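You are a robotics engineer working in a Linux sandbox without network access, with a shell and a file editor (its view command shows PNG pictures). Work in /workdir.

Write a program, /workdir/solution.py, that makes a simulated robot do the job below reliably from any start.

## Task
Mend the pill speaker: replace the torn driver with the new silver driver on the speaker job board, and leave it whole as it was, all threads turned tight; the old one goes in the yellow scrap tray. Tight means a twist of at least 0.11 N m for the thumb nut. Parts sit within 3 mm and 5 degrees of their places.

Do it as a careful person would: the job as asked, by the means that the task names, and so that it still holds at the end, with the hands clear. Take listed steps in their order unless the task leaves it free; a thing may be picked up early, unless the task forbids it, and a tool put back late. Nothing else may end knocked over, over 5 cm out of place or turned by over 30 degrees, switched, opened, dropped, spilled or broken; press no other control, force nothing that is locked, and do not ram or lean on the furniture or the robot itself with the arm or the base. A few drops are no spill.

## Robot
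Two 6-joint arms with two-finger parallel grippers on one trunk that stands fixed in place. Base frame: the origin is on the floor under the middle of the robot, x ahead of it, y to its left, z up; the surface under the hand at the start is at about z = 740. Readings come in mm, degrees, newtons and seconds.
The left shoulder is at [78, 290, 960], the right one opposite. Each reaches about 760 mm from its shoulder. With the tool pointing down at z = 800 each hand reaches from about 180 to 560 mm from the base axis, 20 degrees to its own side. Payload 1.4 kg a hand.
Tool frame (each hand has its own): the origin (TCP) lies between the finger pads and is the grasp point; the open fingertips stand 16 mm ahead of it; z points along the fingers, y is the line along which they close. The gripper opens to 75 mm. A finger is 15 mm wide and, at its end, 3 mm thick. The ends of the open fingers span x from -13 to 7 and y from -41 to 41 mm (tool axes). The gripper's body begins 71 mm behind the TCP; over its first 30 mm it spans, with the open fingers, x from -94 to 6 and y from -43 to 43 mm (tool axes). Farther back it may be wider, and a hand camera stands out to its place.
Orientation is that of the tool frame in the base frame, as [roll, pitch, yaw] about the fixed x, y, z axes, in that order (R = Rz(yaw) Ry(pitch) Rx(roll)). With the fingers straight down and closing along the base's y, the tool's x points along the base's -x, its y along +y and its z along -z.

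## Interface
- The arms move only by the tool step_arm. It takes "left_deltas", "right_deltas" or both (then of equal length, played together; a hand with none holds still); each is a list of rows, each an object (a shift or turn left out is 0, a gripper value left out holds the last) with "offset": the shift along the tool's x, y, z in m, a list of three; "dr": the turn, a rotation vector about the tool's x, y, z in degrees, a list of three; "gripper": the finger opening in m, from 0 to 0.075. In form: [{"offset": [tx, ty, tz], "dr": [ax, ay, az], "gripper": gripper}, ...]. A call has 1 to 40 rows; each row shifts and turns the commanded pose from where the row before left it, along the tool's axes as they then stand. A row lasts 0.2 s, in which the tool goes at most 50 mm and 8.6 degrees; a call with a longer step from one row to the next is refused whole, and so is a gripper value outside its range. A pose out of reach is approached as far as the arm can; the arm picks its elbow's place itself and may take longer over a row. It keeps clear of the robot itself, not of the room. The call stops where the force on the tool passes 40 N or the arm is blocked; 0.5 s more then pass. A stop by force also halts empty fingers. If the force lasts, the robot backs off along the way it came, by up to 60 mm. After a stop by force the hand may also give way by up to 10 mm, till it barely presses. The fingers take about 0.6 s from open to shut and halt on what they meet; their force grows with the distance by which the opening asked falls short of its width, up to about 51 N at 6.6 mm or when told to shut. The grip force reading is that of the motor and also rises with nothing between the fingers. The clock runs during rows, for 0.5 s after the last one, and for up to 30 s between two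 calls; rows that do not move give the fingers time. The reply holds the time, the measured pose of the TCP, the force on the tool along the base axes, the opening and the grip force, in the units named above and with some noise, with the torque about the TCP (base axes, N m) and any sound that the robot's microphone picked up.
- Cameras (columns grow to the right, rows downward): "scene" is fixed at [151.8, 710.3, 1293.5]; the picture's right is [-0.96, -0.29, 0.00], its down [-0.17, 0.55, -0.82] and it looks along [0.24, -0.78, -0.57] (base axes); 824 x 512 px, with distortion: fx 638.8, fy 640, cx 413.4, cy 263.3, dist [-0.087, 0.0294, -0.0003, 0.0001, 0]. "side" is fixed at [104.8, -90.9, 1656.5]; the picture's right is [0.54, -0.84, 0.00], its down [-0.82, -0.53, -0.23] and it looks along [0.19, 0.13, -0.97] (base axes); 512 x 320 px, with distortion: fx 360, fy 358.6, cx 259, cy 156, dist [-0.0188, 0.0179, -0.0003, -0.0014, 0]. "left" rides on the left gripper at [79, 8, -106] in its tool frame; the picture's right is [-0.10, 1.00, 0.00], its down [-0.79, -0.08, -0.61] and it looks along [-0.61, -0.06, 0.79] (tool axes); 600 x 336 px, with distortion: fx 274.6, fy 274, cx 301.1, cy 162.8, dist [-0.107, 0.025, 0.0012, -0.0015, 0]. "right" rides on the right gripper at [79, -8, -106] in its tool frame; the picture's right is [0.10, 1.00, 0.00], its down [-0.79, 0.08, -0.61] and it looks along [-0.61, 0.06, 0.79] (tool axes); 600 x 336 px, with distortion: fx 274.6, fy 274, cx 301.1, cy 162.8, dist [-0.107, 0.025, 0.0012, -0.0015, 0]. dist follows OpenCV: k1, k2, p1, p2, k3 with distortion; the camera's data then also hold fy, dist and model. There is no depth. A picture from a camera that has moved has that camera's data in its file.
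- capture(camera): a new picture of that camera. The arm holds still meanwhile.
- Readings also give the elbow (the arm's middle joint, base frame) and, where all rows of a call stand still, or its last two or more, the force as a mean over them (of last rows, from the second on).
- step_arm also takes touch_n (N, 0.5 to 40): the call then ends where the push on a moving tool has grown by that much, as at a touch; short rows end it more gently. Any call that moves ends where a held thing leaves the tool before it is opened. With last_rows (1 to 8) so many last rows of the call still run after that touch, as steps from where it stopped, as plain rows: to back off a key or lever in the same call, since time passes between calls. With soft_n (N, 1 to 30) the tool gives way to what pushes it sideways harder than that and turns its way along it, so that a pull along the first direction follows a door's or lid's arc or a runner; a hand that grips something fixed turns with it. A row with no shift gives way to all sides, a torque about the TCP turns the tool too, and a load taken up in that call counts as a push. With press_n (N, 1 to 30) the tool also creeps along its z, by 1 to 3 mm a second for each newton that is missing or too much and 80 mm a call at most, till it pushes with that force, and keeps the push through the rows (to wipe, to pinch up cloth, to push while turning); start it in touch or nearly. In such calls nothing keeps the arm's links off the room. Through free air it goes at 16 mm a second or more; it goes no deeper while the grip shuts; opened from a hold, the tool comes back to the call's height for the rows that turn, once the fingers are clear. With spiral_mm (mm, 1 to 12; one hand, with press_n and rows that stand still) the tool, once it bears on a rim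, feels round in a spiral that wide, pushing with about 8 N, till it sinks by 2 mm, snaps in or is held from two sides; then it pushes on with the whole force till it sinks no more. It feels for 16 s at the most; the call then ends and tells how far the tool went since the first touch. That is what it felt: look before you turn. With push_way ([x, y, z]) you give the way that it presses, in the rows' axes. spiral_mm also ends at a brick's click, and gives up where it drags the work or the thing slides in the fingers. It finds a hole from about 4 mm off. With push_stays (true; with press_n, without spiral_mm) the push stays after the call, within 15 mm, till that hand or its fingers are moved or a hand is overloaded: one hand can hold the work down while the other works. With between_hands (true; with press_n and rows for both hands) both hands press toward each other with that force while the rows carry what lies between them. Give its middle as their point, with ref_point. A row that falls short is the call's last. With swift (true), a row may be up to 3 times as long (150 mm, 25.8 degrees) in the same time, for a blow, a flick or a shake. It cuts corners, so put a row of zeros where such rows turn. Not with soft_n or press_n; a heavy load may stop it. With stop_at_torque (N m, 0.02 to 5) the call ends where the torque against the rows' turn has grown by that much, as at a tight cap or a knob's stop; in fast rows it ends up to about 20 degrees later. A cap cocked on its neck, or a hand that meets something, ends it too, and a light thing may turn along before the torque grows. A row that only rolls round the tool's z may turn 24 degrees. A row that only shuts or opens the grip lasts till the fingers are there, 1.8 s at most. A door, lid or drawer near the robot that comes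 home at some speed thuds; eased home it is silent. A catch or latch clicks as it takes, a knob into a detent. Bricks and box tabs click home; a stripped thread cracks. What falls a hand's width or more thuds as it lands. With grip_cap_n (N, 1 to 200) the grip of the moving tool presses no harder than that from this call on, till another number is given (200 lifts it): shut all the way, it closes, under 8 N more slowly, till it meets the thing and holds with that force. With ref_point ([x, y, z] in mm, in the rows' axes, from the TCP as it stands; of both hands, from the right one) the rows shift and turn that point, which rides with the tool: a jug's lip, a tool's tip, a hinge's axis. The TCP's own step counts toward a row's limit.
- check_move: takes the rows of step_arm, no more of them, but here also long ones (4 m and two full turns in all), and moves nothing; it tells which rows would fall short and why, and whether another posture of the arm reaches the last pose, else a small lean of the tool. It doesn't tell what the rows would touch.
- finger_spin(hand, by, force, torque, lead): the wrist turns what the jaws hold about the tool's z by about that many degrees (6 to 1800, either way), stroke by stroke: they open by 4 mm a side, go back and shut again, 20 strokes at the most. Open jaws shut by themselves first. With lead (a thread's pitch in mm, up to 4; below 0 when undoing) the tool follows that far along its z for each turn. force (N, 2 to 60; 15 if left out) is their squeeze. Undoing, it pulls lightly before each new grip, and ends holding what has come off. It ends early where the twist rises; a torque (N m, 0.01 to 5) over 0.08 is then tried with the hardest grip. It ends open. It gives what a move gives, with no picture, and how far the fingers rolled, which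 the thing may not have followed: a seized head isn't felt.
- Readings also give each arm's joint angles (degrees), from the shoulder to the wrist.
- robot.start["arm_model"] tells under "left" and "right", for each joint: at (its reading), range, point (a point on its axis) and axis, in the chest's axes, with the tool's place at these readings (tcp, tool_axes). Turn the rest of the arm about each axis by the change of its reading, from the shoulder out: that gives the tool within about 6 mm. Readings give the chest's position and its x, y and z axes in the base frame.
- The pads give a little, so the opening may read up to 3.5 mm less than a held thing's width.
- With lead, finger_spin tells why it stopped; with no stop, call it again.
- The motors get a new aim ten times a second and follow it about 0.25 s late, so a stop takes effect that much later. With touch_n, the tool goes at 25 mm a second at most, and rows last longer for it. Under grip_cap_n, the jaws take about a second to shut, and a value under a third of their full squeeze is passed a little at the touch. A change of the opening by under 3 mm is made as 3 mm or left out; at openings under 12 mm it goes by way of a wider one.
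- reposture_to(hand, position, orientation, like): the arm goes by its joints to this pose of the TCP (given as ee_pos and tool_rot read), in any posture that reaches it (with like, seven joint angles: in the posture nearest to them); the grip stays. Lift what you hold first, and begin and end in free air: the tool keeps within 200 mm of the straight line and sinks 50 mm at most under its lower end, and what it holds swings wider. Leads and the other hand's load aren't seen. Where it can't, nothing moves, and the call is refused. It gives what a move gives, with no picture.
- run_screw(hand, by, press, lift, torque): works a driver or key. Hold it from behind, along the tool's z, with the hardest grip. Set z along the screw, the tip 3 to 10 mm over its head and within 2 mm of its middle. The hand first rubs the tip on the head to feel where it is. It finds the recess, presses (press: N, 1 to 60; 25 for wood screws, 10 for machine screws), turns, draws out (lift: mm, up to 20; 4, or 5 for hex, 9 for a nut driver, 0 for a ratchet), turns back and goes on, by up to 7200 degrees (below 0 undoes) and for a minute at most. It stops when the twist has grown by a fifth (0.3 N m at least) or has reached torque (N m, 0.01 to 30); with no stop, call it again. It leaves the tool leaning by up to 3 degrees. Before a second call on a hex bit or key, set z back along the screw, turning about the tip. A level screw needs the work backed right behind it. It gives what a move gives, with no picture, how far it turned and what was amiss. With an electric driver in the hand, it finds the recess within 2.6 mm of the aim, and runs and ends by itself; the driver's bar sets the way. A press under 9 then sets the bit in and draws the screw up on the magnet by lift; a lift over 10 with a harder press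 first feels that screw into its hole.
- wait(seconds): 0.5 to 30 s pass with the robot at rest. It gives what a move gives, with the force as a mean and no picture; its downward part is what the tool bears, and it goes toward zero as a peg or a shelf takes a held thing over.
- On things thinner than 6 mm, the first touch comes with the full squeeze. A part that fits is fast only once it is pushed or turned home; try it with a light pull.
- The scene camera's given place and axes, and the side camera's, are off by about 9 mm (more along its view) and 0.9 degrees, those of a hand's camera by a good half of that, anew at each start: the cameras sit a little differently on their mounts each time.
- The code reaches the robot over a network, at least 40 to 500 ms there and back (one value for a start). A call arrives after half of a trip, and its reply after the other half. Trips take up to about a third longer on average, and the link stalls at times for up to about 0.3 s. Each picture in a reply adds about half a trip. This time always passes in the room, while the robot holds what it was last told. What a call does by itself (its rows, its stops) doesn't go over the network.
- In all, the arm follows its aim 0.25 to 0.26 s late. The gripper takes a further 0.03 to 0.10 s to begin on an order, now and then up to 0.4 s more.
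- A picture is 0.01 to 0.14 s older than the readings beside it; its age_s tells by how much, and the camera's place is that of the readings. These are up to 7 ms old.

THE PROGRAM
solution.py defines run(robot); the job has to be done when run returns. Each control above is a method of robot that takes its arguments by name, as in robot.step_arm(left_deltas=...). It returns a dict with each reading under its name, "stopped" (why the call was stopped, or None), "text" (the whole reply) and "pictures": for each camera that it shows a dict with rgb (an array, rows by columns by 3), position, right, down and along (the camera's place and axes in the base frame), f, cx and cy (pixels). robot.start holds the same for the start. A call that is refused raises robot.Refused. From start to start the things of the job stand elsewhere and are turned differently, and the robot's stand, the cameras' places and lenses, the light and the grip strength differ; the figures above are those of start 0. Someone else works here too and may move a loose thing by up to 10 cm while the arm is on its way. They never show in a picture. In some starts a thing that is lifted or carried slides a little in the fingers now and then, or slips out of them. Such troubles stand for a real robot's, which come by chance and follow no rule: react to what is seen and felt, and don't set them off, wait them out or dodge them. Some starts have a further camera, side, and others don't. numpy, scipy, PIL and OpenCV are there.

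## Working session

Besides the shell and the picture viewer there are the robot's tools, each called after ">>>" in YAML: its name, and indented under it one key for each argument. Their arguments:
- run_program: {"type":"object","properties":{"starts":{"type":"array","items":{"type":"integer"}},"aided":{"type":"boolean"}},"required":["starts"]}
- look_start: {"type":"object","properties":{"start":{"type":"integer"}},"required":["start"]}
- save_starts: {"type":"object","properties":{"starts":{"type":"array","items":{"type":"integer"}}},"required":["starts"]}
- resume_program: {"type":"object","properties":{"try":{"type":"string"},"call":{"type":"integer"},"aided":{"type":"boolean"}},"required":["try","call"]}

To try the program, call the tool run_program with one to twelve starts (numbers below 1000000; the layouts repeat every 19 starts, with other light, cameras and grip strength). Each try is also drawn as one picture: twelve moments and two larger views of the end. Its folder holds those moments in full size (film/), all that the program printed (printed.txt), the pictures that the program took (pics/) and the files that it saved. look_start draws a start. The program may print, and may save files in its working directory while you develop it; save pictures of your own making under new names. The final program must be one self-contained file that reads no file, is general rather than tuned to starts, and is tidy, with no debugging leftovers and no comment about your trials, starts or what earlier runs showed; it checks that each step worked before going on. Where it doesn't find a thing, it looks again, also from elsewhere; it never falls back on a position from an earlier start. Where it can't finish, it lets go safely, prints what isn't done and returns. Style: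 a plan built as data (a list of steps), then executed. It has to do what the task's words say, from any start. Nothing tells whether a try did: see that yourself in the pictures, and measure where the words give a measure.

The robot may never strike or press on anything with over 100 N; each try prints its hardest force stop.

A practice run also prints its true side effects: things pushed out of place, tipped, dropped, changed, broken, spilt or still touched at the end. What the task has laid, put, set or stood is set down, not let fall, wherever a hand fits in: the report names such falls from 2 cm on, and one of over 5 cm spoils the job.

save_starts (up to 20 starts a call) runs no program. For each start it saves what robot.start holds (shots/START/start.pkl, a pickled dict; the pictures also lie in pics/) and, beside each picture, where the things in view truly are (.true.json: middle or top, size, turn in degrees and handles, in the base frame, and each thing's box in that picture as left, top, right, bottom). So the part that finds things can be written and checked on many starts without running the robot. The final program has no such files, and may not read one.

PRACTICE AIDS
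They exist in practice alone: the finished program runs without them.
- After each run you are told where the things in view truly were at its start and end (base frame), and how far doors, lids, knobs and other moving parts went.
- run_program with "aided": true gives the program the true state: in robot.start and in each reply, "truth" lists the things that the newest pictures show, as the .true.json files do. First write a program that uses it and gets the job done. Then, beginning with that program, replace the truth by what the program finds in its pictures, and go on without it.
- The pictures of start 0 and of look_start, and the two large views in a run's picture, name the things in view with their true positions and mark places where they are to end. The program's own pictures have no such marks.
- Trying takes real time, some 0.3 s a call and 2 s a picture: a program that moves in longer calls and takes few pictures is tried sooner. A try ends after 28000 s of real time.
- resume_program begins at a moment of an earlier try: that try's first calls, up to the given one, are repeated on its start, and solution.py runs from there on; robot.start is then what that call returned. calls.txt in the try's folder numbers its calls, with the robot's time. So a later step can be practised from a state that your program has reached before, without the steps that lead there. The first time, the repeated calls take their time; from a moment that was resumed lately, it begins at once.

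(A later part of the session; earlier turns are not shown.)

```bash
cd /workdir && cat src/50_bench.py src/55_plan.py src/40_parts.py
```

```text
# ---------------------------------------------------------------- the bench, and moving over it

SHELF_X = 182                       # the robot's own base plate stands out over the bench this far
BODY = [(at(), (SHELF_X + 10, 600), 868), (at(78, 290), (60, 60), 1100), (at(78, -290), (60, 60), 1100)]
HOME = (270, 320, 960)
EASY = 20                           # so many mm or joint degrees to spare are enough


def placed_all(poses, points):
    return points @ np.swapaxes(poses[..., :3, :3], -1, -2) + poses[..., None, :3, 3]


def hand_points(opening):
    """The corners of the fingers, the gripper's body, its camera and the wrist, in the tool frame."""
    finger = np.array([[6, 3, 16], [-6, 3, 16], [5, 8, -12], [-25, 7, -6], [-49, 12, -32], [5, 22, -47]])
    side = np.vstack([finger + [0, opening / 2, 0], [[-94, 43, -71], [6, 55, -71], [100, 22, -95], [-44, 40, -190]]])
    return np.vstack([side, side * [1, -1, 1], [[0, 0, 16], [-49, 0, -32]]])


def beside(points, block):
    """How far points are from a block (pose, half length and width, top), seen from above."""
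    pose, half, _ = block
    return norm((abs((points[..., :2] - pose[:2, 3]) @ pose[:2, :2]) - half).clip(0), axis=-1)


class Bench:
    """The two arms, and what is known of the things before them."""

    def __init__(self, robot):
        self.robot = robot
        self.left, self.right = self.arms = Arm(robot, "left"), Arm(robot, "right")
        self.left.other, self.right.other = self.right, self.left
        self.parts, self.clutter, self.surroundings = make_parts(), [], []
        self.speaker, self.grille, self.tray = (self.parts[name] for name in ("speaker", "grille", "tray"))
        self.board = self.worker = self.holder = self.place = self.origin = None
        self.sightings, self.stands, self.barred = [], [], []

    def where(self, part):
        if part.held is not None:
            return next(arm for arm in self.arms if arm.part is part).pose @ part.held
        return self.where(self.speaker) @ part.seat if part.seated else part.pose

    def loose(self):
        return [part for part in self.parts.values() if not part.seated and part.held is None and part.pose is not None]

    def housed(self, part):
        """Whether a part is in or on the housing."""
        spot = placed(inv(self.speaker.pose), self.where(part)[:3, 3])
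        return part is not self.speaker and abs(spot[0]) < 115 and abs(spot[1]) < 29

    def blocks(self, *skip, kept=False, unseen=True):
        """What stands on the board; with kept, also the spots kept for parts; with unseen, what may stand round it."""
        things = [(part, part.pose) for part in self.loose()]
        if kept:
            things += [(part, part.spot) for part in self.parts.values() if part.spot is not None]
        return BODY + self.clutter + self.surroundings * unseen + [
            (pose, np.array(part.size[:2]) / 2, pose[2, 3] + part.size[2]) for part, pose in things if part not in skip]

    @staticmethod
    def room(points, blocks):
        """The least clearance of each set of points; being above a block counts threefold."""
        return np.min([np.maximum(beside(points, block), 3 * (points[..., 2] - block[2])).min(-1)
                       for block in blocks], 0)

    def reach(self, arm, tools, blocks, opening=75, hover=0):
        """What a hand has to spare at each tool pose: in its joints, round it, and for its camera's sight."""
        other = (at(HOME[0], -arm.sign * HOME[1]), (110, 80), 2000)
        ease = np.minimum(EASY, 2 * (placed_all(tools, arm.given_mount[None, :3, 3])[:, 0, 0] - SHELF_X + 12))
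        ease = np.minimum(ease, arm.sign * placed_all(tools, WRIST[None])[:, 0, 1] + HOME[1] - 165)
        ease[abs(wrapped(heading_of(tools) - arm.bearing(tools[:, :3, 3]))) > 125] = -90
        ease[(hand_points(opening) @ tools[:, 2, :3].T).min(0) + tools[:, 2, 3] < BOARD - 3] = -90
        for pose in (pose for side, pose in self.barred if side == arm.side):
            ease[norm(tools[:, :2, 3] - pose[:2, 3], axis=1) + abs(wrapped(heading_of(tools) - heading_of(pose))) < 45] = -90
        for measure in (lambda poses: self.room(placed_all(poses, hand_points(opening)), blocks + [other]),
                        lambda poses: arm.solve(poses)[1], lambda poses: arm.solve(raised(poses, hover))[1] + 6):
            good = ease >= 0
            if good.any():
                ease[good] = np.minimum(ease[good], measure(tools[good]))
        return np.where(ease > 0, ease, -90)

    def travel(self, arm, goal, grip=None):
        """Take a hand to a pose, with the other one out of the way."""
        if arm.other.part is None:
            self.park(arm.other)
        self.cross(arm, goal, grip)

    def cross(self, arm, goal, grip=None):
        """Go to a pose over all that is in the way; what is carried stays as low as it can."""
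        if arm.unsure:
            arm.reset()
        part, body = arm.part, hand_points(75)
        speed, margin = (45, 30) if part is None else (20, 12)
        if part is not None:
            length, width, _ = part.size
            under = [[x, y, -part.sag] for x in np.linspace(-length / 2, length / 2, 7) for y in (-width / 2, width / 2)]
            body = np.vstack([body, placed(part.held, under)])
        poses = np.array([arm.pose] + arm.line(arm.pose, goal, speed))
        points = placed_all(poses, body)
        floor = np.full(points.shape[:2], BOARD + (-4 if part is self.speaker else 18))
        for block in self.blocks():
            floor = np.where(beside(points, block) < 20, np.maximum(floor, block[2]), floor)
        lifts = ndi.maximum_filter1d((floor + margin - points[..., 2]).max(1).clip(0), 3)
        try:
            arm.move(*raised(poses, lifts), goal, speed=speed * 1.2, grip=grip)
        except Blocked:
            self.barred.append((arm.side, goal))
            raise

    def park(self, arm):
        if not arm.parked:
            self.cross(arm, hand_at(HOME[0], arm.sign * HOME[1], HOME[2]))
            arm.parked = True

    @staticmethod
    def pushes(joints, forces):
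        """The arguments of step_arm for both hands to push with forces, at joints; both are given by arm."""
        rows = {arm.side + "_deltas": arm.pushing(joints[arm], force) for arm, force in forces.items()}
        length = max(map(len, rows.values())) + 2
        return {name: part + [STILL] * (length - len(part)) for name, part in rows.items()}

    def push_both(self, joints, forces):
        """Push with both hands at once; returns what was heard."""
        reply = self.left.call(self.robot.step_arm, **self.pushes(joints, forces))
        heard = reply["text"].partition("heard: ")[2].partition("\n")[0]
        if reply["stopped"] and "pop" not in heard:
            raise Trouble(f"the arms {reply['stopped'].split(';')[0]}")
        return heard

    def keep_clear(self, joints, forces):
        """Whether the arms' aims would keep clear of each other in such a push."""
        aims = self.left.aim, self.right.aim
        text = self.robot.check_move(**self.pushes(joints, forces))["text"]
        self.left.aim, self.right.aim = aims
        return "other arm" not in text


# ---------------------------------------------------------------- choosing places, arms and grasps

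Way = namedtuple("Way", "ease arm grasp pose jaws", defaults=[None])     # jaws: width and opening, if not as usual
# The two hands at the grille, in the speaker's frame: as close together as they can be, and farther apart.
STANCES = [(hand_at(-38 - 3 * k, 0, 18, 0, 30), hand_at(40 + 3 * k, 0, 51, 180, 49 + 2 * k)) for k in range(4)]
(HOLD, PULL), HOLD_OUT, PULL_OUT = STANCES[0], at(-35, 0, 65), at(30, 0, 40)


def effort(start, poses):
    """What a carry from a pose to each of some poses costs, in units of ease."""
    return norm(poses[:, :2, 3] - start[:2, 3], axis=1) / 80 + abs(wrapped(yaw_of(poses) - yaw_of(start))) / 60


class Planner(Eyes):
    """Where the speaker is worked on, where its parts wait, and which hand takes them how."""

    def __init__(self, robot):
        super().__init__(robot)
        self.pending = [self.parts[name] for name in ("grille", "gasket", "plate", "torn driver", "new driver",
                                                      "first nut", "second nut")]     # these may yet need a spot

    def spots(self, part, blocks):
        """The free poses for a part on the board, and the room round each."""
        (pose, half), step = self.board, 15 if part.long else 20
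        grid = np.meshgrid(*(np.arange(-size, size, step) for size in half), np.arange(0, 360, 15 if part.long else 30))
        poses, (spine, radius) = pose @ at(grid[0].ravel(), grid[1].ravel(), 0, grid[2].ravel()), part.spine()
        points = placed_all(poses, spine)
        room = np.minimum(self.room(points, blocks) - radius, self.inside(points).min(-1) - radius + 12)
        return poses[room > 4], room[room > 4]

    def ways(self, part, poses, host=None):
        """For each arm and grasp that can hold a part at one of the poses, in a host or on the board: the best."""
        blocks, housed, found = self.blocks(part, host), host is self.speaker, {}
        for arm in [self.worker] if housed else self.arms:
            for heading in part.headings:
                for lean in (0,) if housed else (0, 15, 28):
                    grasp = part.grasp(heading, lean)
                    ease = self.reach(arm, poses @ grasp, blocks, part.opening, part.hover) - lean / 4
                    if housed and "driver" in part.name:
                        ease[abs(wrapped(heading_of(poses @ grasp) - yaw_of(host.pose), 180)) > 45] = -90
                    if ease.max() > -10:
                        found[arm.side, heading, lean] = Way(ease.max(), arm, grasp, poses[ease.argmax()])
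        return found

    def takers(self, part):
        """The ways of taking a part from where it is."""
        if part is self.grille and part.seated:
            _, holder, frame = self.pull()
            return {"pull": Way(EASY, holder.other, inv(self.where(part)) @ frame @ PULL, None)}
        return self.ways(part, self.where(part)[None], self.speaker if self.housed(part) else None)

    def givers(self, part):
        """The ways of bringing a part to where it belongs in the end."""
        if part.name == "torn driver":
            return self.ways(part, self.tray.pose @ at(z=4, yaw=np.arange(0, 360, 30)), self.tray)
        seat = self.parts["torn driver"].seat if part.seat is None else part.seat
        turns = [0] if part.long else np.arange(0, 360, 90)
        return self.ways(part, self.speaker.pose @ seat @ at(yaw=turns), self.speaker)

    def resting_place(self, part, takers, givers, kept=True):
        """The best spot that one of the takers reaches and one of the givers too, as a way; None if there is none.

        With kept, it stays off the spots that are kept for other parts."""
        blocks = self.blocks(part, kept=kept)
        spots, room = self.spots(part, blocks)
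        if not (len(spots) and takers and givers):
            return None
        tables = {}
        for key, way in {**takers, **givers}.items():
            tables[key] = self.reach(way.arm, spots @ way.grasp, blocks, part.opening, part.hover)
        there, onward = (np.array([np.minimum(way.ease, tables[key]) for key, way in ways.items()])
                         for ways in (takers, givers))
        ease = np.minimum(room, np.minimum(there.max(0), onward.max(0)))
        costs = effort(self.where(part), spots) + (0 if part.spot is None else effort(part.spot, spots).clip(0, 1.5))
        best = (ease + (room.clip(0, 45) + there.max(0) + onward.max(0)) / 8 - costs).argmax()
        way = list(takers.values())[there[:, best].argmax()]
        return way._replace(ease=ease[best], pose=spots[best]) if ease[best] > -10 else None

    def last_resort(self, part, givers):
        """A way of taking a part that lies badly, by any handle, leaning more and closer to things; or None."""
        blocks, leans = self.blocks(part, self.housed(part) and self.speaker, unseen=False), np.arange(-24, 37, 12)
        found = []
        for arm, (heading, along, across) in product(self.arms, part.handles()):
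            grasps = np.array([part.grasp(heading, lean, along) for lean in leans])
            tools = self.where(part) @ grasps
            eases = self.reach(arm, tools, blocks, across + 13, part.hover)
            eases -= (abs(along) + abs(leans) + 200 * abs(tools[:, 2, 1])) / 15
            found.append(Way(eases.max(), arm, grasps[eases.argmax()], None, (across, across + 13)))
        return next((way for way in sorted(found, key=lambda way: -way.ease) if way.ease > -30
                     and self.resting_place(part, {"odd": way._replace(ease=EASY)}, givers, False)), None)

    @staticmethod
    def direct(takers, givers):
        """The best way that both takes a part and brings it to its place, or None."""
        shared = [way._replace(ease=min(way.ease, takers[key].ease)) for key, way in givers.items() if key in takers]
        return max(shared, key=lambda way: way.ease, default=None)

    def allot(self, order):
        """Keep a spot for each part that will need one, in that order; returns the ease of the tightest."""
        routes = [(part, self.takers(part), self.givers(part)) for part in order]
        for _ in range(2):
            eases = [EASY]
            for part, takers, givers in routes:
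                way = self.direct(takers, givers) if "driver" in part.name else None
                if way is None or way.ease < 6:
                    way = self.resting_place(part, takers, givers)
                    part.spot = None if way is None else way.pose
                    eases.append(-90 if way is None else way.ease if part.long else way.ease + 10)
                else:
                    part.spot = None
            if min(eases) >= EASY - 2 or min(eases) < -10:
                break
        return min(eases)

    def keep_spots(self, spots=None):
        for part in self.pending:
            part.spot = spots and spots[part.name]

    def kept_spots(self):
        return {part.name: part.spot for part in self.pending}

    def reallot(self):
        """See that the kept spots still do, else allot them anew in other orders; returns the ease of the tightest."""
        long, small = ([part for part in self.pending if part.long == kind] for kind in (True, False))
        results = [(self.allot(self.pending), self.kept_spots())]
        for order in permutations(long):
            if results[-1][0] > 6:
                break
            self.keep_spots()
            results.append((self.allot([*order, *small]), self.kept_spots()))
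        ease, spots = max(results, key=lambda result: result[0])
        self.keep_spots(spots)
        return ease

    def pulls(self, places):
        """For either arm as the holder: the ease of drawing the grille off at each place, and the frames for it."""
        blocks = self.blocks(self.speaker)
        for holder in self.arms:
            frames = places @ at(yaw=180 * (places[:, 1, 0] * holder.sign > 0))
            eases = [self.reach(holder, frames @ HOLD, blocks), self.reach(holder, frames @ HOLD_OUT @ HOLD, blocks) + 6,
                     self.reach(holder.other, frames @ PULL, blocks, hover=60),
                     self.reach(holder.other, frames @ PULL_OUT @ PULL, blocks) + 6]
            yield np.min(eases, 0), holder, frames

    def pull(self):
        options = [(ease[0], holder, frames[0]) for ease, holder, frames in self.pulls(self.speaker.pose[None])]
        return max(options, key=lambda option: (option[0] > 0) * (30 * (option[1] is self.holder) + option[0]))

    def carries(self, places):
        """For each place, the best way of carrying the speaker there, and its ease."""
        speaker, blocks = self.speaker, self.blocks(self.speaker)
        ways = [way for way in self.takers(speaker).values() if way.arm.learned]
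        table = np.array([np.minimum(way.ease, self.reach(way.arm, places @ way.grasp, blocks, hover=speaker.hover))
                          for way in ways] + [np.full(len(places), -90)])
        return [(ways + [None])[index] for index in table.argmax(0)], table.max(0)

    def choose_place(self):
        """Choose the place for the speaker, the arm that works in it, and the spots for its parts."""
        start, blocks = self.speaker.pose, self.blocks(self.speaker)
        places, room = self.spots(self.speaker, blocks)
        near = abs(wrapped(yaw_of(places) - yaw_of(start))) < 70
        places, room = np.vstack([start[None], places[near]]), np.r_[EASY, room[near]]
        costs = effort(start, places) + 3 * (np.arange(len(places)) > 0)
        room[1:] = np.minimum(room[1:], self.carries(places[1:])[1] + 12)
        studs = placed_all(places, np.array([[x, 0, 63] for x in STUDS])).reshape(-1, 3)
        pulls = [(ease, holder) for ease, holder, _ in self.pulls(places)] if self.grille in self.pending else [(EASY, None)]
        options = []
        for worker in self.arms:
            sweeps = self.reach(worker, hand_at(*studs.T, worker.bearing(studs)), blocks, 36, 47).reshape(-1, 2).min(1)
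            for ease, holder in pulls:
                ease = np.minimum(np.minimum(room, sweeps), ease)
                options += [(ease[k] - costs[k], ease[k], k, worker, holder) for k in np.nonzero(ease > 3)[0]]
        tried = []
        for bound, ease, k, self.worker, self.holder in sorted(options, key=lambda option: -option[0]):
            if len(tried) == 14 or tried and bound < max(item[0] for item in tried) + 1:
                break
            if not any(effort(place, places[k:k + 1])[0] < 0.6 and roles == (self.worker, self.holder)
                       for _, place, roles, _ in tried):
                self.speaker.pose = places[k]
                self.keep_spots()
                ease = min(ease, self.allot(self.pending))
                tried.append((ease - costs[k], places[k], (self.worker, self.holder), self.kept_spots()))
        self.speaker.pose = start
        if not tried:
            raise Trouble("there is no room to work on the speaker")
        _, place, (self.worker, self.holder), spots = max(tried, key=lambda item: item[0])
        self.keep_spots(spots)
        return place


# ---------------------------------------------------------------- the parts
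# A part's frame has its origin in the middle of its underside, and x along its length.

GRILLE_TOP = BOARD + 60
STUD_X, DRIVER_X, STUD_TOP = 92.8, 47.8, 54.7
DARK, PALE = np.ones(3) / 3, -np.ones(3) / 3
BRASS, BLUE, GREEN = np.array([-0.6, -0.2, 0.8]), np.array([1, 0, -1.0]), np.array([1, -1, 0.0])

HOLES, STUDS = (DRIVER_X, -DRIVER_X), (STUD_X, -STUD_X)

NUT_EDGES = [Edge(np.vstack([disc(10.2, 0), disc(10.2, 10)]), BRASS)]
DRIVER_EDGES = [Edge(np.vstack([disc(19, 23), disc(18.3, 24.3), disc(16.7, 25)]), DARK), Edge(slab(46, 46, 4.5, 23))] + [
    Edge(disc(1.7, 23, x, y), DARK) for x in (-18, 18) for y in (-18, 18)]
GASKET_EDGES = [Edge(np.vstack([slab(212, 50, 25, 0), slab(212, 50, 25, 5)]), BLUE)] + [
    Edge(disc(19.8, z, x), -BLUE, side) for x in HOLES for z, side in ((0, -1), (5, 1))]
PLATE_EDGES = [Edge(slab(212, 50, 25, 4)), Edge(slab(212, 50, 25, 0), None, 1), Edge(slab(30, 12, 0.5, 13))] + [
    Edge(disc(19.8, z, x), None, side) for x in HOLES for z, side in ((0, -1), (4, 0))] + [Edge(disc(3, 4, x)) for x in STUDS]
UNDER_PLATE_EDGES = [Edge(slab(212, 50, 25, 35.7), BLUE, 1)] + [Edge(disc(19.8, 35.7, x), -BLUE, -1) for x in HOLES]
TRAY_EDGES = [Edge(np.vstack([slab(100, 85, 8, 0), slab(100, 85, 8, 20)]), BRASS)]
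CIRCUIT_EDGES = [Edge(slab(34, 38.5, 0.5, 27.3), GREEN)]


def shifted(edges, pose):
    return [Edge(placed(pose, edge.solid), edge.colour, edge.side) for edge in edges]


def stud_edges(low, colour):
    return [Edge(np.vstack([disc(2.5, low, x), disc(2.5, STUD_TOP - 1.2, x), disc(1.4, STUD_TOP, x)]), colour)
            for x in STUDS]


class Part:
    """A thing of the job: its shape, how it is gripped, and where it is now."""

    def __init__(self, name, size, edges=None, across=0, tips=0, headings=(), back=0, force=30, weight=0.0,
                 seat=None, entry=0, slack=0):
        self.name, self.size, self.edges, self.weight = name, size, edges, weight
        self.across, self.force = across, force     # the width that the fingers grip, and how hard
        self.tips, self.headings, self.back = tips, headings, back      # where the fingertips go, and which ways round
        self.seat, self.entry = seat, entry         # its place in the housing, and the height at which it is free of it
        self.slack = slack                          # it has gone in if it is no higher than this over its place
        self.seated, self.seen = seat is not None, name == "speaker"     # seen: from close by
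        self.pose = self.held = self.spot = None    # when loose; in the tool frame when held; the spot kept for it
        self.sag = 0.0                              # when held, an end may hang so much lower than is known
        self.long, self.round = size[0] > 2 * size[1], size[0] < 30
        self.swing = 0 if self.round else 45 if size[0] == size[1] else 90     # a wider turn shows nothing new
        self.opening, self.hover = min(75, across + 22), max(40, size[2] - tips + 18)

    def grasp(self, heading, lean=0, along=0):
        return at(along, yaw=heading) @ hand_at(-self.back, 0, self.tips + 4 + abs(lean) / 12, 0, lean) @ at(z=-12)

    def handles(self):
        """All that it can be gripped by at need: the heading, the place along it, and the width there."""
        if self.round:
            return [(heading, 0, self.across) for heading in range(0, 360, 24)]
        places = (0, 35, -35, 70, -70) if self.headings == (0, 180) else (0,)
        bridge = [(90, 0, 55), (270, 0, 55)] if self.name == "gasket" else []
        return [(heading, along, self.across) for heading in self.headings for along in places] + bridge

    def hull(self):
        length, width, height = self.size
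        radius = width / 2 if self.long or self.round else 4
        return np.vstack([slab(length, width, radius, 0), slab(length, width, radius, height)])

    def spine(self):
        """Points and a radius, whose circles cover the ground that the part takes."""
        length, width, _ = self.size
        along = np.linspace(-1, 1, 7) * (length - width) / 2 if self.long else [0]
        return np.outer(along, [1, 0, 0]), width / 2 if self.long or self.round else 0.65 * width


class Nut(Part):
    """A thumb nut, and what is learned while it is turned."""

    def __init__(self, name, x):
        super().__init__(name, (20.4, 20.4, 10), NUT_EDGES, 20, 0, (0, 90, 180, 270), seat=at(x, 0, 45), entry=10,
                         slack=2.5)
        self.rise = 0.0     # how far up its stud it is
        self.begin(at())

    def begin(self, pose):
        """Keep where the nut is to stay, and start anew on how far a stroke drags it and how a back swing lands."""
        self.home, self.walk, self.landing = pose[:2, 3], np.zeros(2), np.array([0, 0, 2.0])


def make_parts():
    along, across, square = (0, 180), (90, 270), (0, 90, 180, 270)
    driver = dict(size=(46, 46, 25), edges=DRIVER_EDGES, across=46, tips=16, headings=square, weight=0.5,
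                  entry=15, slack=7)
    parts = [
        Part("speaker", (230, 58, 60), None, 58, 3, along, force=60, weight=6),
        Part("grille", (230, 58, 38), None, 58, 12, along, back=20, force=60, weight=1, seat=at(z=22), entry=24,
             slack=12),
        Nut("first nut", STUD_X),
        Nut("second nut", -STUD_X),
        Part("plate", (212, 50, 13), PLATE_EDGES, 30, 5, across, weight=0.5, seat=at(z=40.7), entry=14, slack=5),
        Part("gasket", (212, 50, 5), GASKET_EDGES, 50, -0.5, along, seat=at(z=35.7), entry=19, slack=4.5),
        Part("good driver", seat=at(-DRIVER_X, 0, 13.6), **driver),
        Part("torn driver", seat=at(DRIVER_X, 0, 13.6), **driver),
        Part("new driver", **driver),
        Part("tray", (100, 85, 20), TRAY_EDGES)]
    return {part.name: part for part in parts}
```

```bash
cd /workdir && cat src/52_eyes.py src/27_map.py
```

```text
# ---------------------------------------------------------------- looking

OVERVIEWS = ((265, 300, 0, -5), (370, 300, 0, 0), (360, 130, 0, 5), (265, 110, 0, -5), (290, 30, -50, 15))
LEVEL = (3, 3, 1.2, 0.4, 0.4, 1.5)      # how far a thing that stands on the board may be off, along and about its axes
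# swing off the arm's bearing, lean, distance, and the place along the grille
VIEWPOINTS = ((0, 10, 190, 0), (-50, 0, 170, 25), (-80, 15, 190, -25), (-30, 26, 170, 0), (25, -5, 170, -25),
              (80, 0, 175, 20), (55, 22, 200, 0), (-100, -5, 180, 0), (100, -5, 180, 0))


def viewpoint(target, heading, lean, distance):
    """The tool pose whose camera sees the target above the fingers, from that distance."""
    pose, angle = hand_at(heading=heading, lean=lean), np.radians(np.clip(46 - lean, 13, 22))
    sight = [79, 0, -106] + distance * np.array([-np.sin(angle), 0, np.cos(angle)])
    return at(*(np.asarray(target) - pose[:3, :3] @ sight)) @ pose


def leanings(view, pose):
    """A driver's pose, tipped every way about its flange, as far as the camera would still see its face."""
    top = pose @ at(z=23)
    sight = view.pose[:3, 3] - top[:3, 3]
    tops = [nudged(top, tilt * np.array([0, 0, 0, np.cos(way), np.sin(way), 0]))
            for tilt in (18, 36, 54) for way in np.linspace(0, 2 * np.pi, 4 + tilt // 4, endpoint=False)]
    return [top @ at(z=-23) for top in tops if top[:3, 2] @ sight > 0.55 * norm(sight)]


def best_of(finds, count):
    return sorted(finds, key=lambda find: -find[1])[:count]


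def dark_patches(colours):
    grey = np.nan_to_num(colours[..., 0], nan=-1)
    return (ndi.grey_closing(grey, 45) - grey > 0.3) & (abs(colours[..., 1]) < 0.2) & (abs(colours[..., 2]) < 0.06)


class Eyes(Bench):
    """Calibration, and finding things in the pictures of the hands' cameras."""

    def learn_camera(self, arm):
        """Find where the camera sits on its hand, from the fingers' outlines against the room."""
        for attempt in range(3):
            shots = []
            for width in (35, 75):
                views = []
                for k in (0, 1) if width == 35 else (1, 0):
                    arm.move(hand_at(360, arm.sign * (220 + 40 * k), 1080 + 20 * k,
                                     arm.sign * (5 + 10 * k - 20 * attempt), 62 + 6 * k + 8 * attempt),
                             speed=45, grip=width, rest=3)
                    views.append(arm.look())
                views[0].log = np.maximum(views[0].log, views[1].log)
                shots.append((views[0], arm.width))
            mount, agree = fit_mount(shots, arm.mount)
            if agree > 0.75:
                arm.mount = mount
                return
        raise Trouble(f"the {arm.side} camera doesn't show its fingers clearly")

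    def calibrate(self):
        """Fit the joints' errors and the speaker's places to all sightings of the grille; returns the worst miss."""
        groups = [(arm, [np.array(column) for column in zip(*[s[1:] for s in self.sightings if s[0] == arm.side])])
                  for arm in self.arms]
        groups = [(arm, columns, arm.leverage(columns[0])) for arm, columns in groups if columns]
        count = 18 * len(groups)

        def misses(values):
            x, y, yaw = values[count:].reshape(-1, 3).T
            result, priors, tops = [], [values[:count]], at(x, y, GRILLE_TOP, yaw)
            for (arm, columns, leverage), errors in zip(groups, values[:count].reshape(-1, 3, 6)):
                joints, trail, stand, seen, weight = columns
                arm.set_errors(errors)
                tools = arm.base @ arm.chain.forward(arm.links(joints, leverage) - trail)[0]
                result.append((weight @ gap(seen, inv(tools @ arm.mount) @ tops[stand])[..., None]).ravel())
                usual = arm.chain.forward(np.array([POSTURE, arm.links(POSTURE)]))[0][:, :, 3]
                priors.append((arm.base @ usual[1] - usual[0])[:3] / 2.5)
            return np.concatenate(result + priors)

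        start = np.concatenate([arm.errors.ravel() for arm, _, _ in groups] + self.stands)
        values = least_squares(misses, start, loss="soft_l1", f_scale=3, x_scale="jac", max_nfev=20).x
        self.stands = list(values[count:].reshape(-1, 3))
        x, y, yaw = self.stands[-1]
        self.speaker.pose = at(x, y, BOARD, yaw)
        return abs(misses(values)[:6 * len(self.sightings)]).max()

    def sight(self, arm, stand):
        """Look at the grille, and take what is seen into the calibration; stand numbers the speaker's place."""
        view = arm.look()
        found = sight_grille(view, levelled(self.speaker.pose, GRILLE_TOP))
        if found is None:
            return False
        top, weight = found
        if stand == len(self.stands):
            self.stands.append(np.r_[top[:2, 3], yaw_of(top)])
        self.sightings.append((arm.side, view.joints, view.trail, stand, inv(view.pose) @ top, weight))
        if self.calibrate() > 15:
            raise Trouble("the speaker has been moved")
        return True

    def vantage(self, arm, target, heading, lean=0, distance=190):
        """Go where the camera sees a point, leaning more and turning less if need be; returns whether the arm could."""
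        swing = wrapped(heading - arm.bearing(target))
        poses = np.array([viewpoint(target, heading - less * swing, more, distance)
                          for less in (0, 0.4, 0.7) for more in range(lean, 43, 8)])
        poses = raised(poses, (GRILLE_TOP + 45 - poses[:, 2, 3]).clip(0))
        good = self.reach(arm, poses, self.blocks()) > 6
        if good.any():
            self.travel(arm, poses[good.argmax()], grip=75)
        return good.any()

    def learn_arms(self, *rounds):
        """Look at the grille from several sides while it stands still; each round is an arm and its viewpoints."""
        kept, errors, stand = list(self.sightings), [arm.errors for arm in self.arms], len(self.stands)
        try:
            for arm, viewpoints in rounds:
                seen = 0
                for swing, lean, distance, along in viewpoints:
                    top = self.speaker.pose @ at(z=GRILLE_TOP - BOARD)
                    target = placed(top, [along, 0, 0])
                    heading = arm.bearing(target) + arm.sign * swing
                    if abs(wrapped(heading - yaw_of(top), 180)) < 45:
                        target = placed(at(*top[:3, 3], heading), [-35, 0, 0])
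                    seen += self.vantage(arm, target, heading, lean, distance) and self.sight(arm, stand)
                if seen < (1 if arm.learned else 2):
                    raise Trouble(f"the {arm.side} camera doesn't find the grille")
        except Trouble:
            self.sightings, self.stands = kept, self.stands[:stand]
            for arm, old in zip(self.arms, errors):
                arm.set_errors(old)
            raise
        for arm, _ in rounds:
            arm.learned = True

    def overview(self, arm, height=0):
        views = []
        for x, y, heading, lean in OVERVIEWS:
            self.travel(arm, hand_at(x, arm.sign * y, 955 + height, arm.sign * heading, lean), grip=75)
            views.append(arm.look())
        return views

    def nearest(self, pose, arms):
        return sorted(arms, key=lambda arm: norm(pose[:2, 3] - arm.chain.points[0, :2]))

    def find_speaker(self):
        """Find the long dark thing with the grille's holes, and calibrate the arm that is nearer to it."""
        for scout in self.arms:
            for pose, length, _ in blobs(dark_patches(fused(self.overview(scout), 35)), 8000, 9)[:2]:
                arm, self.speaker.pose = self.nearest(pose, self.arms)[0], pose
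                for swing in (0, 40, -40) if length > 150 else ():
                    if self.vantage(arm, raised(pose, 60)[:3, 3], arm.bearing(pose[:3, 3]) + swing, 10, 220):
                        found = self.match(arm.look(), self.speaker, pose)
                        if found is not None:
                            self.speaker.pose = found
                            return self.learn_arms((arm, VIEWPOINTS))
        raise Trouble("the speaker isn't to be found")

    def find_board(self, grey):
        """The board is the large grey patch, which what stands on it may cut into pieces."""
        known = self.board is not None and self.inside(map_points()) > 15
        pieces = patches(grey | known, 25000, 5)
        for group in [*combinations(pieces, 1), *combinations(pieces, 2)]:
            pose, length, width = rectangle(np.vstack(group))
            if 620 < length < 700 and 230 < width < 360:
                break
        else:
            raise Trouble("the job board isn't to be found")
        self.board = pose @ at(yaw=-90), np.array([width, length]) / 2
        self.surroundings = [(self.board[0] @ at(x, y), half, BOARD + 35) for x, y, half in (
            (width / 2 + 118, 0, (100, 600)), (0, length / 2 + 118, (400, 100)), (0, -length / 2 - 118, (400, 100)))]

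    def survey(self):
        """Find the board, the tray, the new driver and whatever else stands on the board."""
        views = [view for arm in self.arms if arm.learned for view in self.overview(arm)]
        new = self.parts["new driver"]
        for part in self.loose():
            if part.seen:
                for view in views:
                    view.hide(placed(part.pose, part.hull()), 3)
        bright, warm, green = np.moveaxis(fused(views), -1, 0)
        self.find_board((abs(warm) < 0.2) & (abs(green) < 0.06) & (bright < 0.6))
        inner = self.inside(map_points()) > 9
        yellow = ndi.binary_dilation(warm > 0.85, iterations=3)
        self.clutter = [(pose, (length / 2, width / 2), BOARD + 18) for pose, length, width
                        in blobs(((abs(warm) > 0.25) | (abs(green) > 0.08)) & inner & ~yellow, 1500, 5)]
        self.locate(views, self.tray, blobs((warm > 0.85) & inner, 3000))
        if not new.seen:
            maps = [fused([view for view in views if view.arm == arm.side], 22) for arm in self.arms if arm.learned]
            self.locate(views, new, [blob for colours in maps for blob in blobs(dark_patches(colours) & inner, 350)[:6]
                                     if blob[1] < 80])

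    def inside(self, points):
        """How far points are inside the board's rim."""
        pose, half = self.board
        return (half - abs((points[..., :2] - pose[:2, 3]) @ pose[:2, :2])).min(-1)

    @staticmethod
    def locate(views, part, guesses):
        """Find a part's shape at one of some blobs of the map, in the pictures that show most of it."""
        best = 0.12, None
        for guess, _, _ in guesses:
            guess = levelled(guess, BOARD)
            corners = placed(guess, part.hull())
            for view in sorted(views, key=lambda view: norm(view.pose[:3, 3] - guess[:3, 3])
                               / (view.shows(view.pixels(corners)).mean() + 0.01) ** 3)[:2]:
                pose, score = seek_shape(view, guess, part.edges, 25, part.swing)
                pose, agree = fit_shape(view, pose, part.edges, (3, 3, 1.5, 0.4, 0.4, 3), 5)
                best = max(best, (score * agree, pose), key=lambda found: found[0])
        if best[1] is None:
            raise Trouble(f"the {part.name} isn't to be found")
        part.pose = levelled(best[1], BOARD)

    def edges(self, part):
        """What shows of a part; of the open speaker, with the parts that are in it now."""
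        if part is not self.speaker:
            return part.edges
        inside = {name: shifted(part.edges, part.seat) for name, part in self.parts.items() if part.seated and part.edges}
        if "plate" in inside:
            return inside["plate"] + UNDER_PLATE_EDGES + ([] if len(inside) > 4 else stud_edges(45, None))
        if "gasket" in inside:
            return inside["gasket"] + stud_edges(41, PALE)
        return sum(inside.values(), CIRCUIT_EDGES + stud_edges(37, PALE))

    def shows_holes(self, part):
        return part is self.grille or part is self.speaker and self.grille.seated

    def match(self, view, part, guess, spread=LEVEL, span=12, drops=(0,)):
        """The part's pose in a picture, close to a guess or so many mm under it, or None."""
        if self.shows_holes(part):
            top = at(z=part.size[2])
            found = sight_grille(view, guess @ top)
            return None if found is None else found[0] @ inv(top)
        edges = self.edges(part)
        pose, _ = max((seek_shape(view, raised(guess, -drop), edges, span, min(5, part.swing)) for drop in drops),
                      key=lambda found: found[1])
        pose, agree = fit_shape(view, pose, edges, spread, 5 if len(drops) > 1 else 3)
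        return pose if agree > 0.4 else None

    def sees(self, view, part):
        """Take a part's place from a picture, if that shows it about where it was."""
        pose = self.match(view, part, levelled(part.pose, BOARD) if part in (self.speaker, self.tray) else part.pose)
        if pose is None or norm(gap(part.pose, pose)[:2]) > 20:
            return False
        part.pose, part.seen = pose, part is not self.tray
        return True

    def see(self, view, part):
        if not self.sees(view, part):
            raise Trouble(f"the {part.name} isn't where it was")

    def visit(self, arm, part):
        """Go and see a part from above, if need be from several sides and with the other arm."""
        top = placed(part.pose, [0, 0, part.size[2]])
        if not any(self.vantage(scout, top, scout.bearing(top) + swing, 0, 170) and self.sees(scout.look(), part)
                   for scout in (arm, arm.other) if scout.learned for swing in (0, 40, -40, 80, -80)):
            raise Trouble(f"the {part.name} isn't where it was")

    def spot_in(self, view, part, last):
        """The part's pose in a picture, anywhere round a place and also on top of other things, or None."""
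        for other in self.parts.values():
            alike = np.allclose(other.size[:2], part.size[:2]) or part.round and other is self.tray
            if alike and other is not part and not (other.seated and other.long):
                view.hide(placed(self.where(other), other.hull()), 5)
        if self.shows_holes(part):
            return self.match(view, part, levelled(last, BOARD))
        edges = self.edges(part)
        level = [seek_shape(view, levelled(last, BOARD + height), edges, 130, part.swing)
                 for height in ((0,) if part is self.speaker else (0, 14, 28, 42))]
        tipped = [seek_shape(view, guess, edges, 20, part.swing) for pose, _ in best_of(level, 2)
                  for guess in leanings(view, pose)] if "driver" in part.name else []
        finds = [(None, 0.45 if part.round else 0.22)]
        for guesses, spread, reach, odds in ((level[:1], LEVEL, 5, 1), (level[1:], (3, 3, 6, 5, 5, 3), 8, 0.85),
                                             (best_of(tipped, 4), (3, 3, 10, 10, 10, 4), 5, 0.75)):
            for guess, score in guesses:
                pose, agree = fit_shape(view, guess, edges, spread, reach)
                finds.append((pose, odds * score * agree))
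        return best_of(finds, 1)[0][0]

    def search(self, part):
        """Look for a part from several sides till two finds agree; the place where it was last counts as one."""
        finds = [part.pose]
        for arm in self.nearest(part.pose, [arm for arm in self.arms if arm.learned]):
            for swing, ahead in ((0, 0), (50, -30), (-50, -30), (0, 70), (90, -70), (-90, -70), (0, -70)):
                heading = arm.bearing(part.pose[:3, 3]) + swing
                target = placed(at(*part.pose[:2, 3], BOARD + part.size[2], heading), [ahead - 25, 0, 0])
                pose = self.spot_in(arm.look(), part, part.pose) if self.vantage(arm, target, heading, 0, 230) else None
                if pose is not None:
                    if any(norm(gap(find, pose)[:3]) < 8 and tilt_of(inv(find) @ pose) < 10 for find in finds):
                        part.pose, part.seen = pose, True
                        return True
                    finds.append(pose)
        return False

    def see_held(self, arm, fresh=False):
        """Measure how the hand holds its part; returns the picture, with that part masked out, and if it showed."""
        view, part = arm.look(), arm.part
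        pose, tilts = view.tool @ part.held, np.where(abs(part.held[1, :2]) > 0.7, 0.6 if fresh else 3, 1)
        if part.round:
            spread, span = ((3, 3, 0.3, 0.3, 0.3, 0), 8) if fresh else ((0.4, 0.4, 3, 0.3, 0.3, 0), 0)
        else:
            spread, span = (3, 3, 2, *tilts, 1.5), 8 if fresh else 3
        found = None
        if part is not self.speaker:
            found = self.match(view, part, pose, spread, span, (0,) if fresh else (0, -3, 3, 6, 9))
        if found is not None:
            part.held = inv(view.tool) @ found
        view.hide(placed(view.tool @ part.held, part.hull()), 4)
        return view, found is not None

    def sits(self, part):
        """Whether a loose part, as it was last seen, lies in its seat."""
        miss = inv(levelled(self.speaker.pose, BOARD) @ part.seat) @ part.pose
        return (abs(miss[:3, 3]) < [7, 7, 3.5]).all() and tilt_of(miss) < 3.5 and abs(wrapped(yaw_of(miss), 2 * part.swing)) < 5

    def tell_drivers_apart(self):
        """The torn driver has a brown flange, the good one a silver one."""
        arm, drivers = self.worker, [self.parts["good driver"], self.parts["torn driver"]]
        flange = np.array([[x * a, y * b, 23] for x, y in ((20, 13), (13, 20)) for a in (1, -1) for b in (1, -1)])
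        middle = placed(self.speaker.pose, [0, 0, 35])
        for heading in wrapped(yaw_of(self.speaker.pose) + 90, 180) + np.array([0, 30, -30, 60, -60]):
            if self.vantage(arm, middle, heading, 0, 170):
                view = arm.look()
                self.see(view, self.speaker)
                spots = view.pixels(np.array([placed(self.where(part), flange) for part in drivers]))
                warmth = np.median(view.sample(view.log, spots) @ BLUE, axis=1)
                if view.shows(spots).all() and abs(warmth[0] - warmth[1]) > 0.1:
                    if warmth[0] > warmth[1]:
                        drivers[0].seat, drivers[1].seat = drivers[1].seat, drivers[0].seat
                    self.parts["new driver"].seat = drivers[1].seat
                    return
        raise Trouble("the torn driver can't be told from the good one")


# ---------------------------------------------------------------- a map of the bench

BOARD = 749.0
MAP, MAP_HALF, CELL = at(420, 70, BOARD), (240, 480), 3.0


def map_points():
    x, y = np.meshgrid(*(np.arange(-half, half + 1e-6, CELL) for half in MAP_HALF), indexing="ij")
    return placed(MAP, np.stack([x, y, 0 * x], -1))


def fused(views, height=0):
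    """Per map cell, at a height over the board: brightness, warmth and greenness beyond the board's own."""
    flats = [view.from_above(raised(MAP, height), *MAP_HALF, CELL) for view in views]
    colours = np.ma.array([np.ma.array(flat @ np.array([DARK, BLUE, [-0.5, 1, -0.5]]).T, mask=np.dstack([~shown] * 3))
                           for flat, shown in flats])
    middle = (abs(map_points()[..., :2] - [390, 70]) < [85, 220]).all(-1)
    for side in {view.arm for view in views}:
        own = [view.arm == side for view in views]
        colours[own] -= np.ma.median(colours[own][:, middle].reshape(-1, 3), axis=0)
    return np.ma.median(colours, axis=0).filled(np.nan)


def rectangle(points):
    """The smallest rectangle round some points on the board: pose, length, width."""
    (x, y), (length, width), yaw = cv2.minAreaRect(points[:, :2].astype(np.float32))
    return at(x, y, BOARD, (yaw + 90 * (length < width)) % 180), max(length, width) + CELL, min(length, width) + CELL


def patches(mask, least, smooth=3):
    """The points of each patch of a map that covers so many square mm, largest first."""
    labels, _ = ndi.label(ndi.binary_opening(mask, np.ones((smooth, smooth))))
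    areas, points = np.bincount(labels.ravel())[1:] * CELL ** 2, map_points()
    return [points[labels == index + 1] for index in np.argsort(-areas)[:(areas >= least).sum()]]


def blobs(mask, least, smooth=3):
    return [rectangle(points) for points in patches(mask, least, smooth)]
```

```bash
cd /workdir && cat tools/lg.sh tools/mv.py tools/ld.py tools/cr.py tools/fs.py; cat exp/full.py exp/e31.py; for s in 35 20 30 29 36 19 21 22 23 24 32 33; do echo "== $s"; grep -n "TROUBLE\|   ! " runs/067_start$s/log.txt | grep -v "None \['heard" | cut -c1-220 | head -12; done
```

```text
#!/bin/bash
# lg.sh run from-step [to-step] : log without nut-stroke and cal lines
sed -n "/^==== s$2/,/^==== s${3:-xx}/p" runs/$1/log.txt | grep -v 'None ..[a-z]* joints allow\| cal \| nut  \[\|^    T:\|^====\|stops so far: ., the hardest at .. N.\]' | cut -c1-${W:-170} | tr -s " " | head -${N:-60}
# mv.py run first last
import sys
exec(open('tools/ld.py').read())
np.set_printoptions(precision=1)
for m in load('runs/%s/moves.pkl'%sys.argv[1]):
    if int(sys.argv[2])<=m['call']<=int(sys.argv[3]):
        print(m['call'],'t%.0f'%m['t'],m['arm'][0],'n%d'%m['n'],m['pose'][:3,3],'h%.0f tilt%.0f'%(heading_of(m['pose']),tilt_of(-m['pose'])),'q',m['q'].round(),'lag',m['aim']-m['q'],'F',np.round(m['F']),'Mz',m['M'][2],'w',m['w'],m['who'].split('/',1)[-1][-32:],m['stop'] or '')
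import glob
for f in sorted(glob.glob('/workdir/src/[0-9]*.py'))+['/workdir/src/dev.py']: exec(compile(open(f).read(),f,'exec'))
np.set_printoptions(precision=2)
def sheet(ims,cols,name='tmp/a.png',scale=1):
    ims=[cv2.resize(np.ascontiguousarray(i),None,fx=scale,fy=scale,interpolation=cv2.INTER_CUBIC if scale>1 else cv2.INTER_AREA) for i in ims]
    while len(ims)%cols: ims.append(ims[0]*0)
    cv2.imwrite(name,np.vstack([np.hstack(ims[i:i+cols]) for i in range(0,len(ims),cols)])[...,::-1])
def lab(v,mask=False):
    im=v.rgb.copy()
    if mask: im[v.free==0]//=2; im[v.free==0,0]+=60
    cv2.putText(im,str(v.call),(3,16),0,.6,(255,255,0),2); return im
# cr.py run x y z half cols calls(lo-hi)
exec(open('tools/ld.py').read())
import sys
run=sys.argv[1]; p=np.array(list(map(float,sys.argv[2:5]))); half=int(sys.argv[5]); lo,hi=map(int,sys.argv[7].split('-'))
ims=[]
for v in views(run):
    if lo<=v.call<=hi and v.shows(v.pixels(p)):
        im=crop(cv2.resize(v.rgb,None,fx=3,fy=3,interpolation=cv2.INTER_CUBIC),v,p,half); im=np.ascontiguousarray(im)
        cv2.putText(im,'%d %s'%(v.call,v.arm[0]),(3,16),0,.6,(255,255,0),2); ims.append(im)
sheet(ims[:12],int(sys.argv[6]))
# fs.py run cols scale calls... : pictures with fit (magenta)
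import sys
exec(open('tools/ld.py').read())
vs={v.call:v for v in views(sys.argv[1])}; F=load('runs/%s/fits.pkl'%sys.argv[1]); ims=[]
k=float(sys.argv[3])
for c in map(int,sys.argv[4:]):
    v=vs[c]; im=cv2.resize(lab(v),None,fx=k,fy=k,interpolation=cv2.INTER_CUBIC)
    for f in F:
        if f['call']==c:
            v.free=np.unpackbits(f['free'])[:336*600].reshape(336,600)
            if f['pose'] is None: drawn(v,f['guess'],f['edges'],im,k,(255,255,0))
            else: drawn(v,f['pose'],f['edges'],im,k)
    ims.append(im)
sheet(ims,int(sys.argv[2]))
def run(robot):
    steps(Job(Proxy(robot)))
def run(robot):
    b = wake_any(robot, '055*', 's04')
    steps(b, 4, 5, tries=2)
== 35
155:   TROUBLE the left arm can't reach [420. -74. 828.]  @ scrap:1961/put:1590/let_go:1564/move:678/path:650/lead:622
247:   TROUBLE the second nut isn't on its stud  @ put_in:1968/screw:1885/swing_back:1832/see_nut:1815
266:   TROUBLE the second nut isn't on its stud  @ put_in:1968/screw:1882/over_nut:1824/see_nut:1815
285:   TROUBLE the second nut isn't on its stud  @ put_in:1968/screw:1882/over_nut:1824/see_nut:1815
== 20
239:   TROUBLE the left arm can't reach [534. 385. 805.]  @ fetch:1612/pick:1526/travel:939/cross:958/move:678/path:650/lead:622
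269:   TROUBLE the second nut isn't on its stud  @ put_in:1968/screw:1895/swing_back:1832/see_nut:1815
287:   TROUBLE the second nut isn't on its stud  @ put_in:1968/screw:1882/over_nut:1824/see_nut:1815
== 30
88:   ! 214 step_arm stopped in row 7 (left hand): the held thing left the tool; the commanded pose is now the measured one ['stopped in row 7 (left hand): the held thing left the tool; the commanded pose is now the meas
89:   TROUBLE the left arm stopped in row 7 (left hand): the held thing left the tool  @ take_out:1944/unscrew:1862/comes_off:1843/move:678/send:2139/send:659
106:   TROUBLE the speaker isn't where it was  @ take_out:1944/unscrew:1862/comes_off:1841/see:1235
125:   ! 296 step_arm stopped in row 12 (left hand): the held thing left the tool; the commanded pose is now the measured one ['stopped in row 12 (left hand): the held thing left the tool; the commanded pose is now the m
126:   TROUBLE the left arm stopped in row 12 (left hand): the held thing left the tool  @ take_out:1944/unscrew:1861/stroke:1808/send:2139/send:659
== 29
62:   ! 158 step_arm None ['right hand out of reach, approached as far as the arm can: row 4 (row 4: the arm would meet the other arm; short by 12.0 mm and 2.0 degrees)', 'heard: snap']
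149:   TROUBLE the left arm can't reach [458. -50. 810.]  @ take_out:1951/set_aside:1603/put:1590/let_go:1564/move:678/path:650/lead:622
182:   TROUBLE the left arm can't reach [559. 113. 806.]  @ scrap:1961/put:1573/travel:939/cross:958/move:678/path:650/lead:622
238:   TROUBLE the left arm can't reach [457. -50. 804.]  @ fetch:1612/pick:1526/travel:939/cross:958/move:678/path:650/lead:622
333:   ! 629 step_arm stopped in row 35 (left hand): the torque grew by the amount asked; the commanded pose is now the measured one ['stopped in row 35 (left hand): the torque grew by the amount asked; the commanded pos
360:   ! 691 step_arm stopped in row 21 (left hand): the torque grew by the amount asked; the commanded pose is now the measured one ['stopped in row 21 (left hand): the torque grew by the amount asked; the commanded pos
388:   TROUBLE the left arm is held back  @ put_back:1984/carry_speaker:1626/put:1573/travel:939/cross:958/move:679/followed:691
394:   TROUBLE the left arm is held back  @ set_aside:1603/put:1573/travel:939/cross:958/move:679/followed:693/followed:691
400:   TROUBLE the left arm is held back  @ free_hands:2009/set_aside:1603/put:1573/travel:939/cross:958/move:679/followed:691
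== 36
18:   TROUBLE the new driver isn't to be found  @ _run_module_as_main:203/_run_code:88/<module>:75/survey:1175/locate:1196
145:   TROUBLE there is no room for the gasket  @ _run_module_as_main:203/_run_code:88/<module>:75/take_out:1951/set_aside:1602
149:   TROUBLE there is no room for the gasket  @ <module>:75/regroup:2013/free_hands:2009/set_aside:1602
153:   TROUBLE there is no room for the gasket  @ <module>:75/regroup:2013/free_hands:2009/set_aside:1602
== 19
245:   ! 464 step_arm stopped in row 20 (left hand): the torque grew by the amount asked; the commanded pose is now the measured one ['stopped in row 20 (left hand): the torque grew by the amount asked; the commanded pos
272:   ! 519 step_arm stopped in row 19 (left hand): the torque grew by the amount asked; the commanded pose is now the measured one ['stopped in row 19 (left hand): the torque grew by the amount asked; the commanded pos
274:   TROUBLE the first nut isn't on its stud  @ put_in:1968/screw:1895/swing_back:1832/see_nut:1815
289:   ! 572 step_arm stopped in row 4 (left hand): the torque grew by the amount asked; the commanded pose is now the measured one ['stopped in row 4 (left hand): the torque grew by the amount asked; the commanded pose 
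291:   ! 584 step_arm stopped in row 5 (left hand): the torque grew by the amount asked; the commanded pose is now the measured one ['stopped in row 5 (left hand): the torque grew by the amount asked; the commanded pose 
293:   ! 596 step_arm stopped in row 5 (left hand): the torque grew by the amount asked; the commanded pose is now the measured one ['stopped in row 5 (left hand): the torque grew by the amount asked; the commanded pose 
== 21
269:   ! 513 step_arm stopped in row 34 (left hand): the torque grew by the amount asked; the commanded pose is now the measured one ['stopped in row 34 (left hand): the torque grew by the amount asked; the commanded pos
296:   ! 574 step_arm stopped in row 21 (left hand): the torque grew by the amount asked; the commanded pose is now the measured one ['stopped in row 21 (left hand): the torque grew by the amount asked; the commanded pos
298:   TROUBLE the first nut isn't on its stud  @ <module>:75/put_in:1968/screw:1894/see_nut:1815
313:   ! 626 step_arm stopped in row 7 (left hand): the torque grew by the amount asked; the commanded pose is now the measured one ['stopped in row 7 (left hand): the torque grew by the amount asked; the commanded pose 
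== 22
127:   TROUBLE the left arm can't reach [471. 157. 851.]  @ take_out:1949/pick:1526/travel:939/cross:958/move:678/path:650/lead:622
265:   ! 523 step_arm stopped in row 27 (left hand): the torque grew by the amount asked; the commanded pose is now the measured one ['stopped in row 27 (left hand): the torque grew by the amount asked; the commanded pos
292:   ! 586 step_arm stopped in row 25 (left hand): the held thing left the tool; the commanded pose is now the measured one ['stopped in row 25 (left hand): the held thing left the tool; the commanded pose is now the m
293:   TROUBLE the left arm stopped in row 25 (left hand): the held thing left the tool  @ put_in:1968/screw:1892/stroke:1808/send:2139/send:659
309:   ! 631 step_arm stopped in row 27 (left hand): the torque grew by the amount asked; the commanded pose is now the measured one ['stopped in row 27 (left hand): the torque grew by the amount asked; the commanded pos
311:   ! 643 step_arm stopped in row 28 (left hand): the torque grew by the amount asked; the commanded pose is now the measured one ['stopped in row 28 (left hand): the torque grew by the amount asked; the commanded pos
== 23
250:   ! 474 step_arm stopped in row 11 (left hand): the torque grew by the amount asked; the commanded pose is now the measured one ['stopped in row 11 (left hand): the torque grew by the amount asked; the commanded pos
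252:   ! 486 step_arm stopped in row 7 (left hand): the torque grew by the amount asked; the commanded pose is now the measured one ['stopped in row 7 (left hand): the torque grew by the amount asked; the commanded pose 
268:   TROUBLE the speaker isn't where it was  @ put_in:1968/screw:1884/start_nut:1871/insert:1665/see:1235
307:   ! 601 step_arm stopped in row 13 (left hand): the torque grew by the amount asked; the commanded pose is now the measured one ['stopped in row 13 (left hand): the torque grew by the amount asked; the commanded pos
309:   ! 613 step_arm stopped in row 5 (left hand): the torque grew by the amount asked; the commanded pose is now the measured one ['stopped in row 5 (left hand): the torque grew by the amount asked; the commanded pose 
== 24
244:   ! 459 step_arm stopped in row 28 (left hand): the torque grew by the amount asked; the commanded pose is now the measured one ['stopped in row 28 (left hand): the torque grew by the amount asked; the commanded pos
271:   ! 519 step_arm stopped in row 12 (left hand): the torque grew by the amount asked; the commanded pose is now the measured one ['stopped in row 12 (left hand): the torque grew by the amount asked; the commanded pos
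== 32
251:   ! 478 step_arm stopped in row 29 (left hand): the torque grew by the amount asked; the commanded pose is now the measured one ['stopped in row 29 (left hand): the torque grew by the amount asked; the commanded pos
253:   ! 490 step_arm stopped in row 4 (left hand): the torque grew by the amount asked; the commanded pose is now the measured one ['stopped in row 4 (left hand): the torque grew by the amount asked; the commanded pose 
280:   ! 547 step_arm stopped in row 15 (left hand): the torque grew by the amount asked; the commanded pose is now the measured one ['stopped in row 15 (left hand): the torque grew by the amount asked; the commanded pos
== 33
232:   ! 448 step_arm stopped in row 18 (left hand): the torque grew by the amount asked; the commanded pose is now the measured one ['stopped in row 18 (left hand): the torque grew by the amount asked; the commanded pos
259:   ! 507 step_arm stopped in row 17 (left hand): the torque grew by the amount asked; the commanded pose is now the measured one ['stopped in row 17 (left hand): the torque grew by the amount asked; the commanded pos
```

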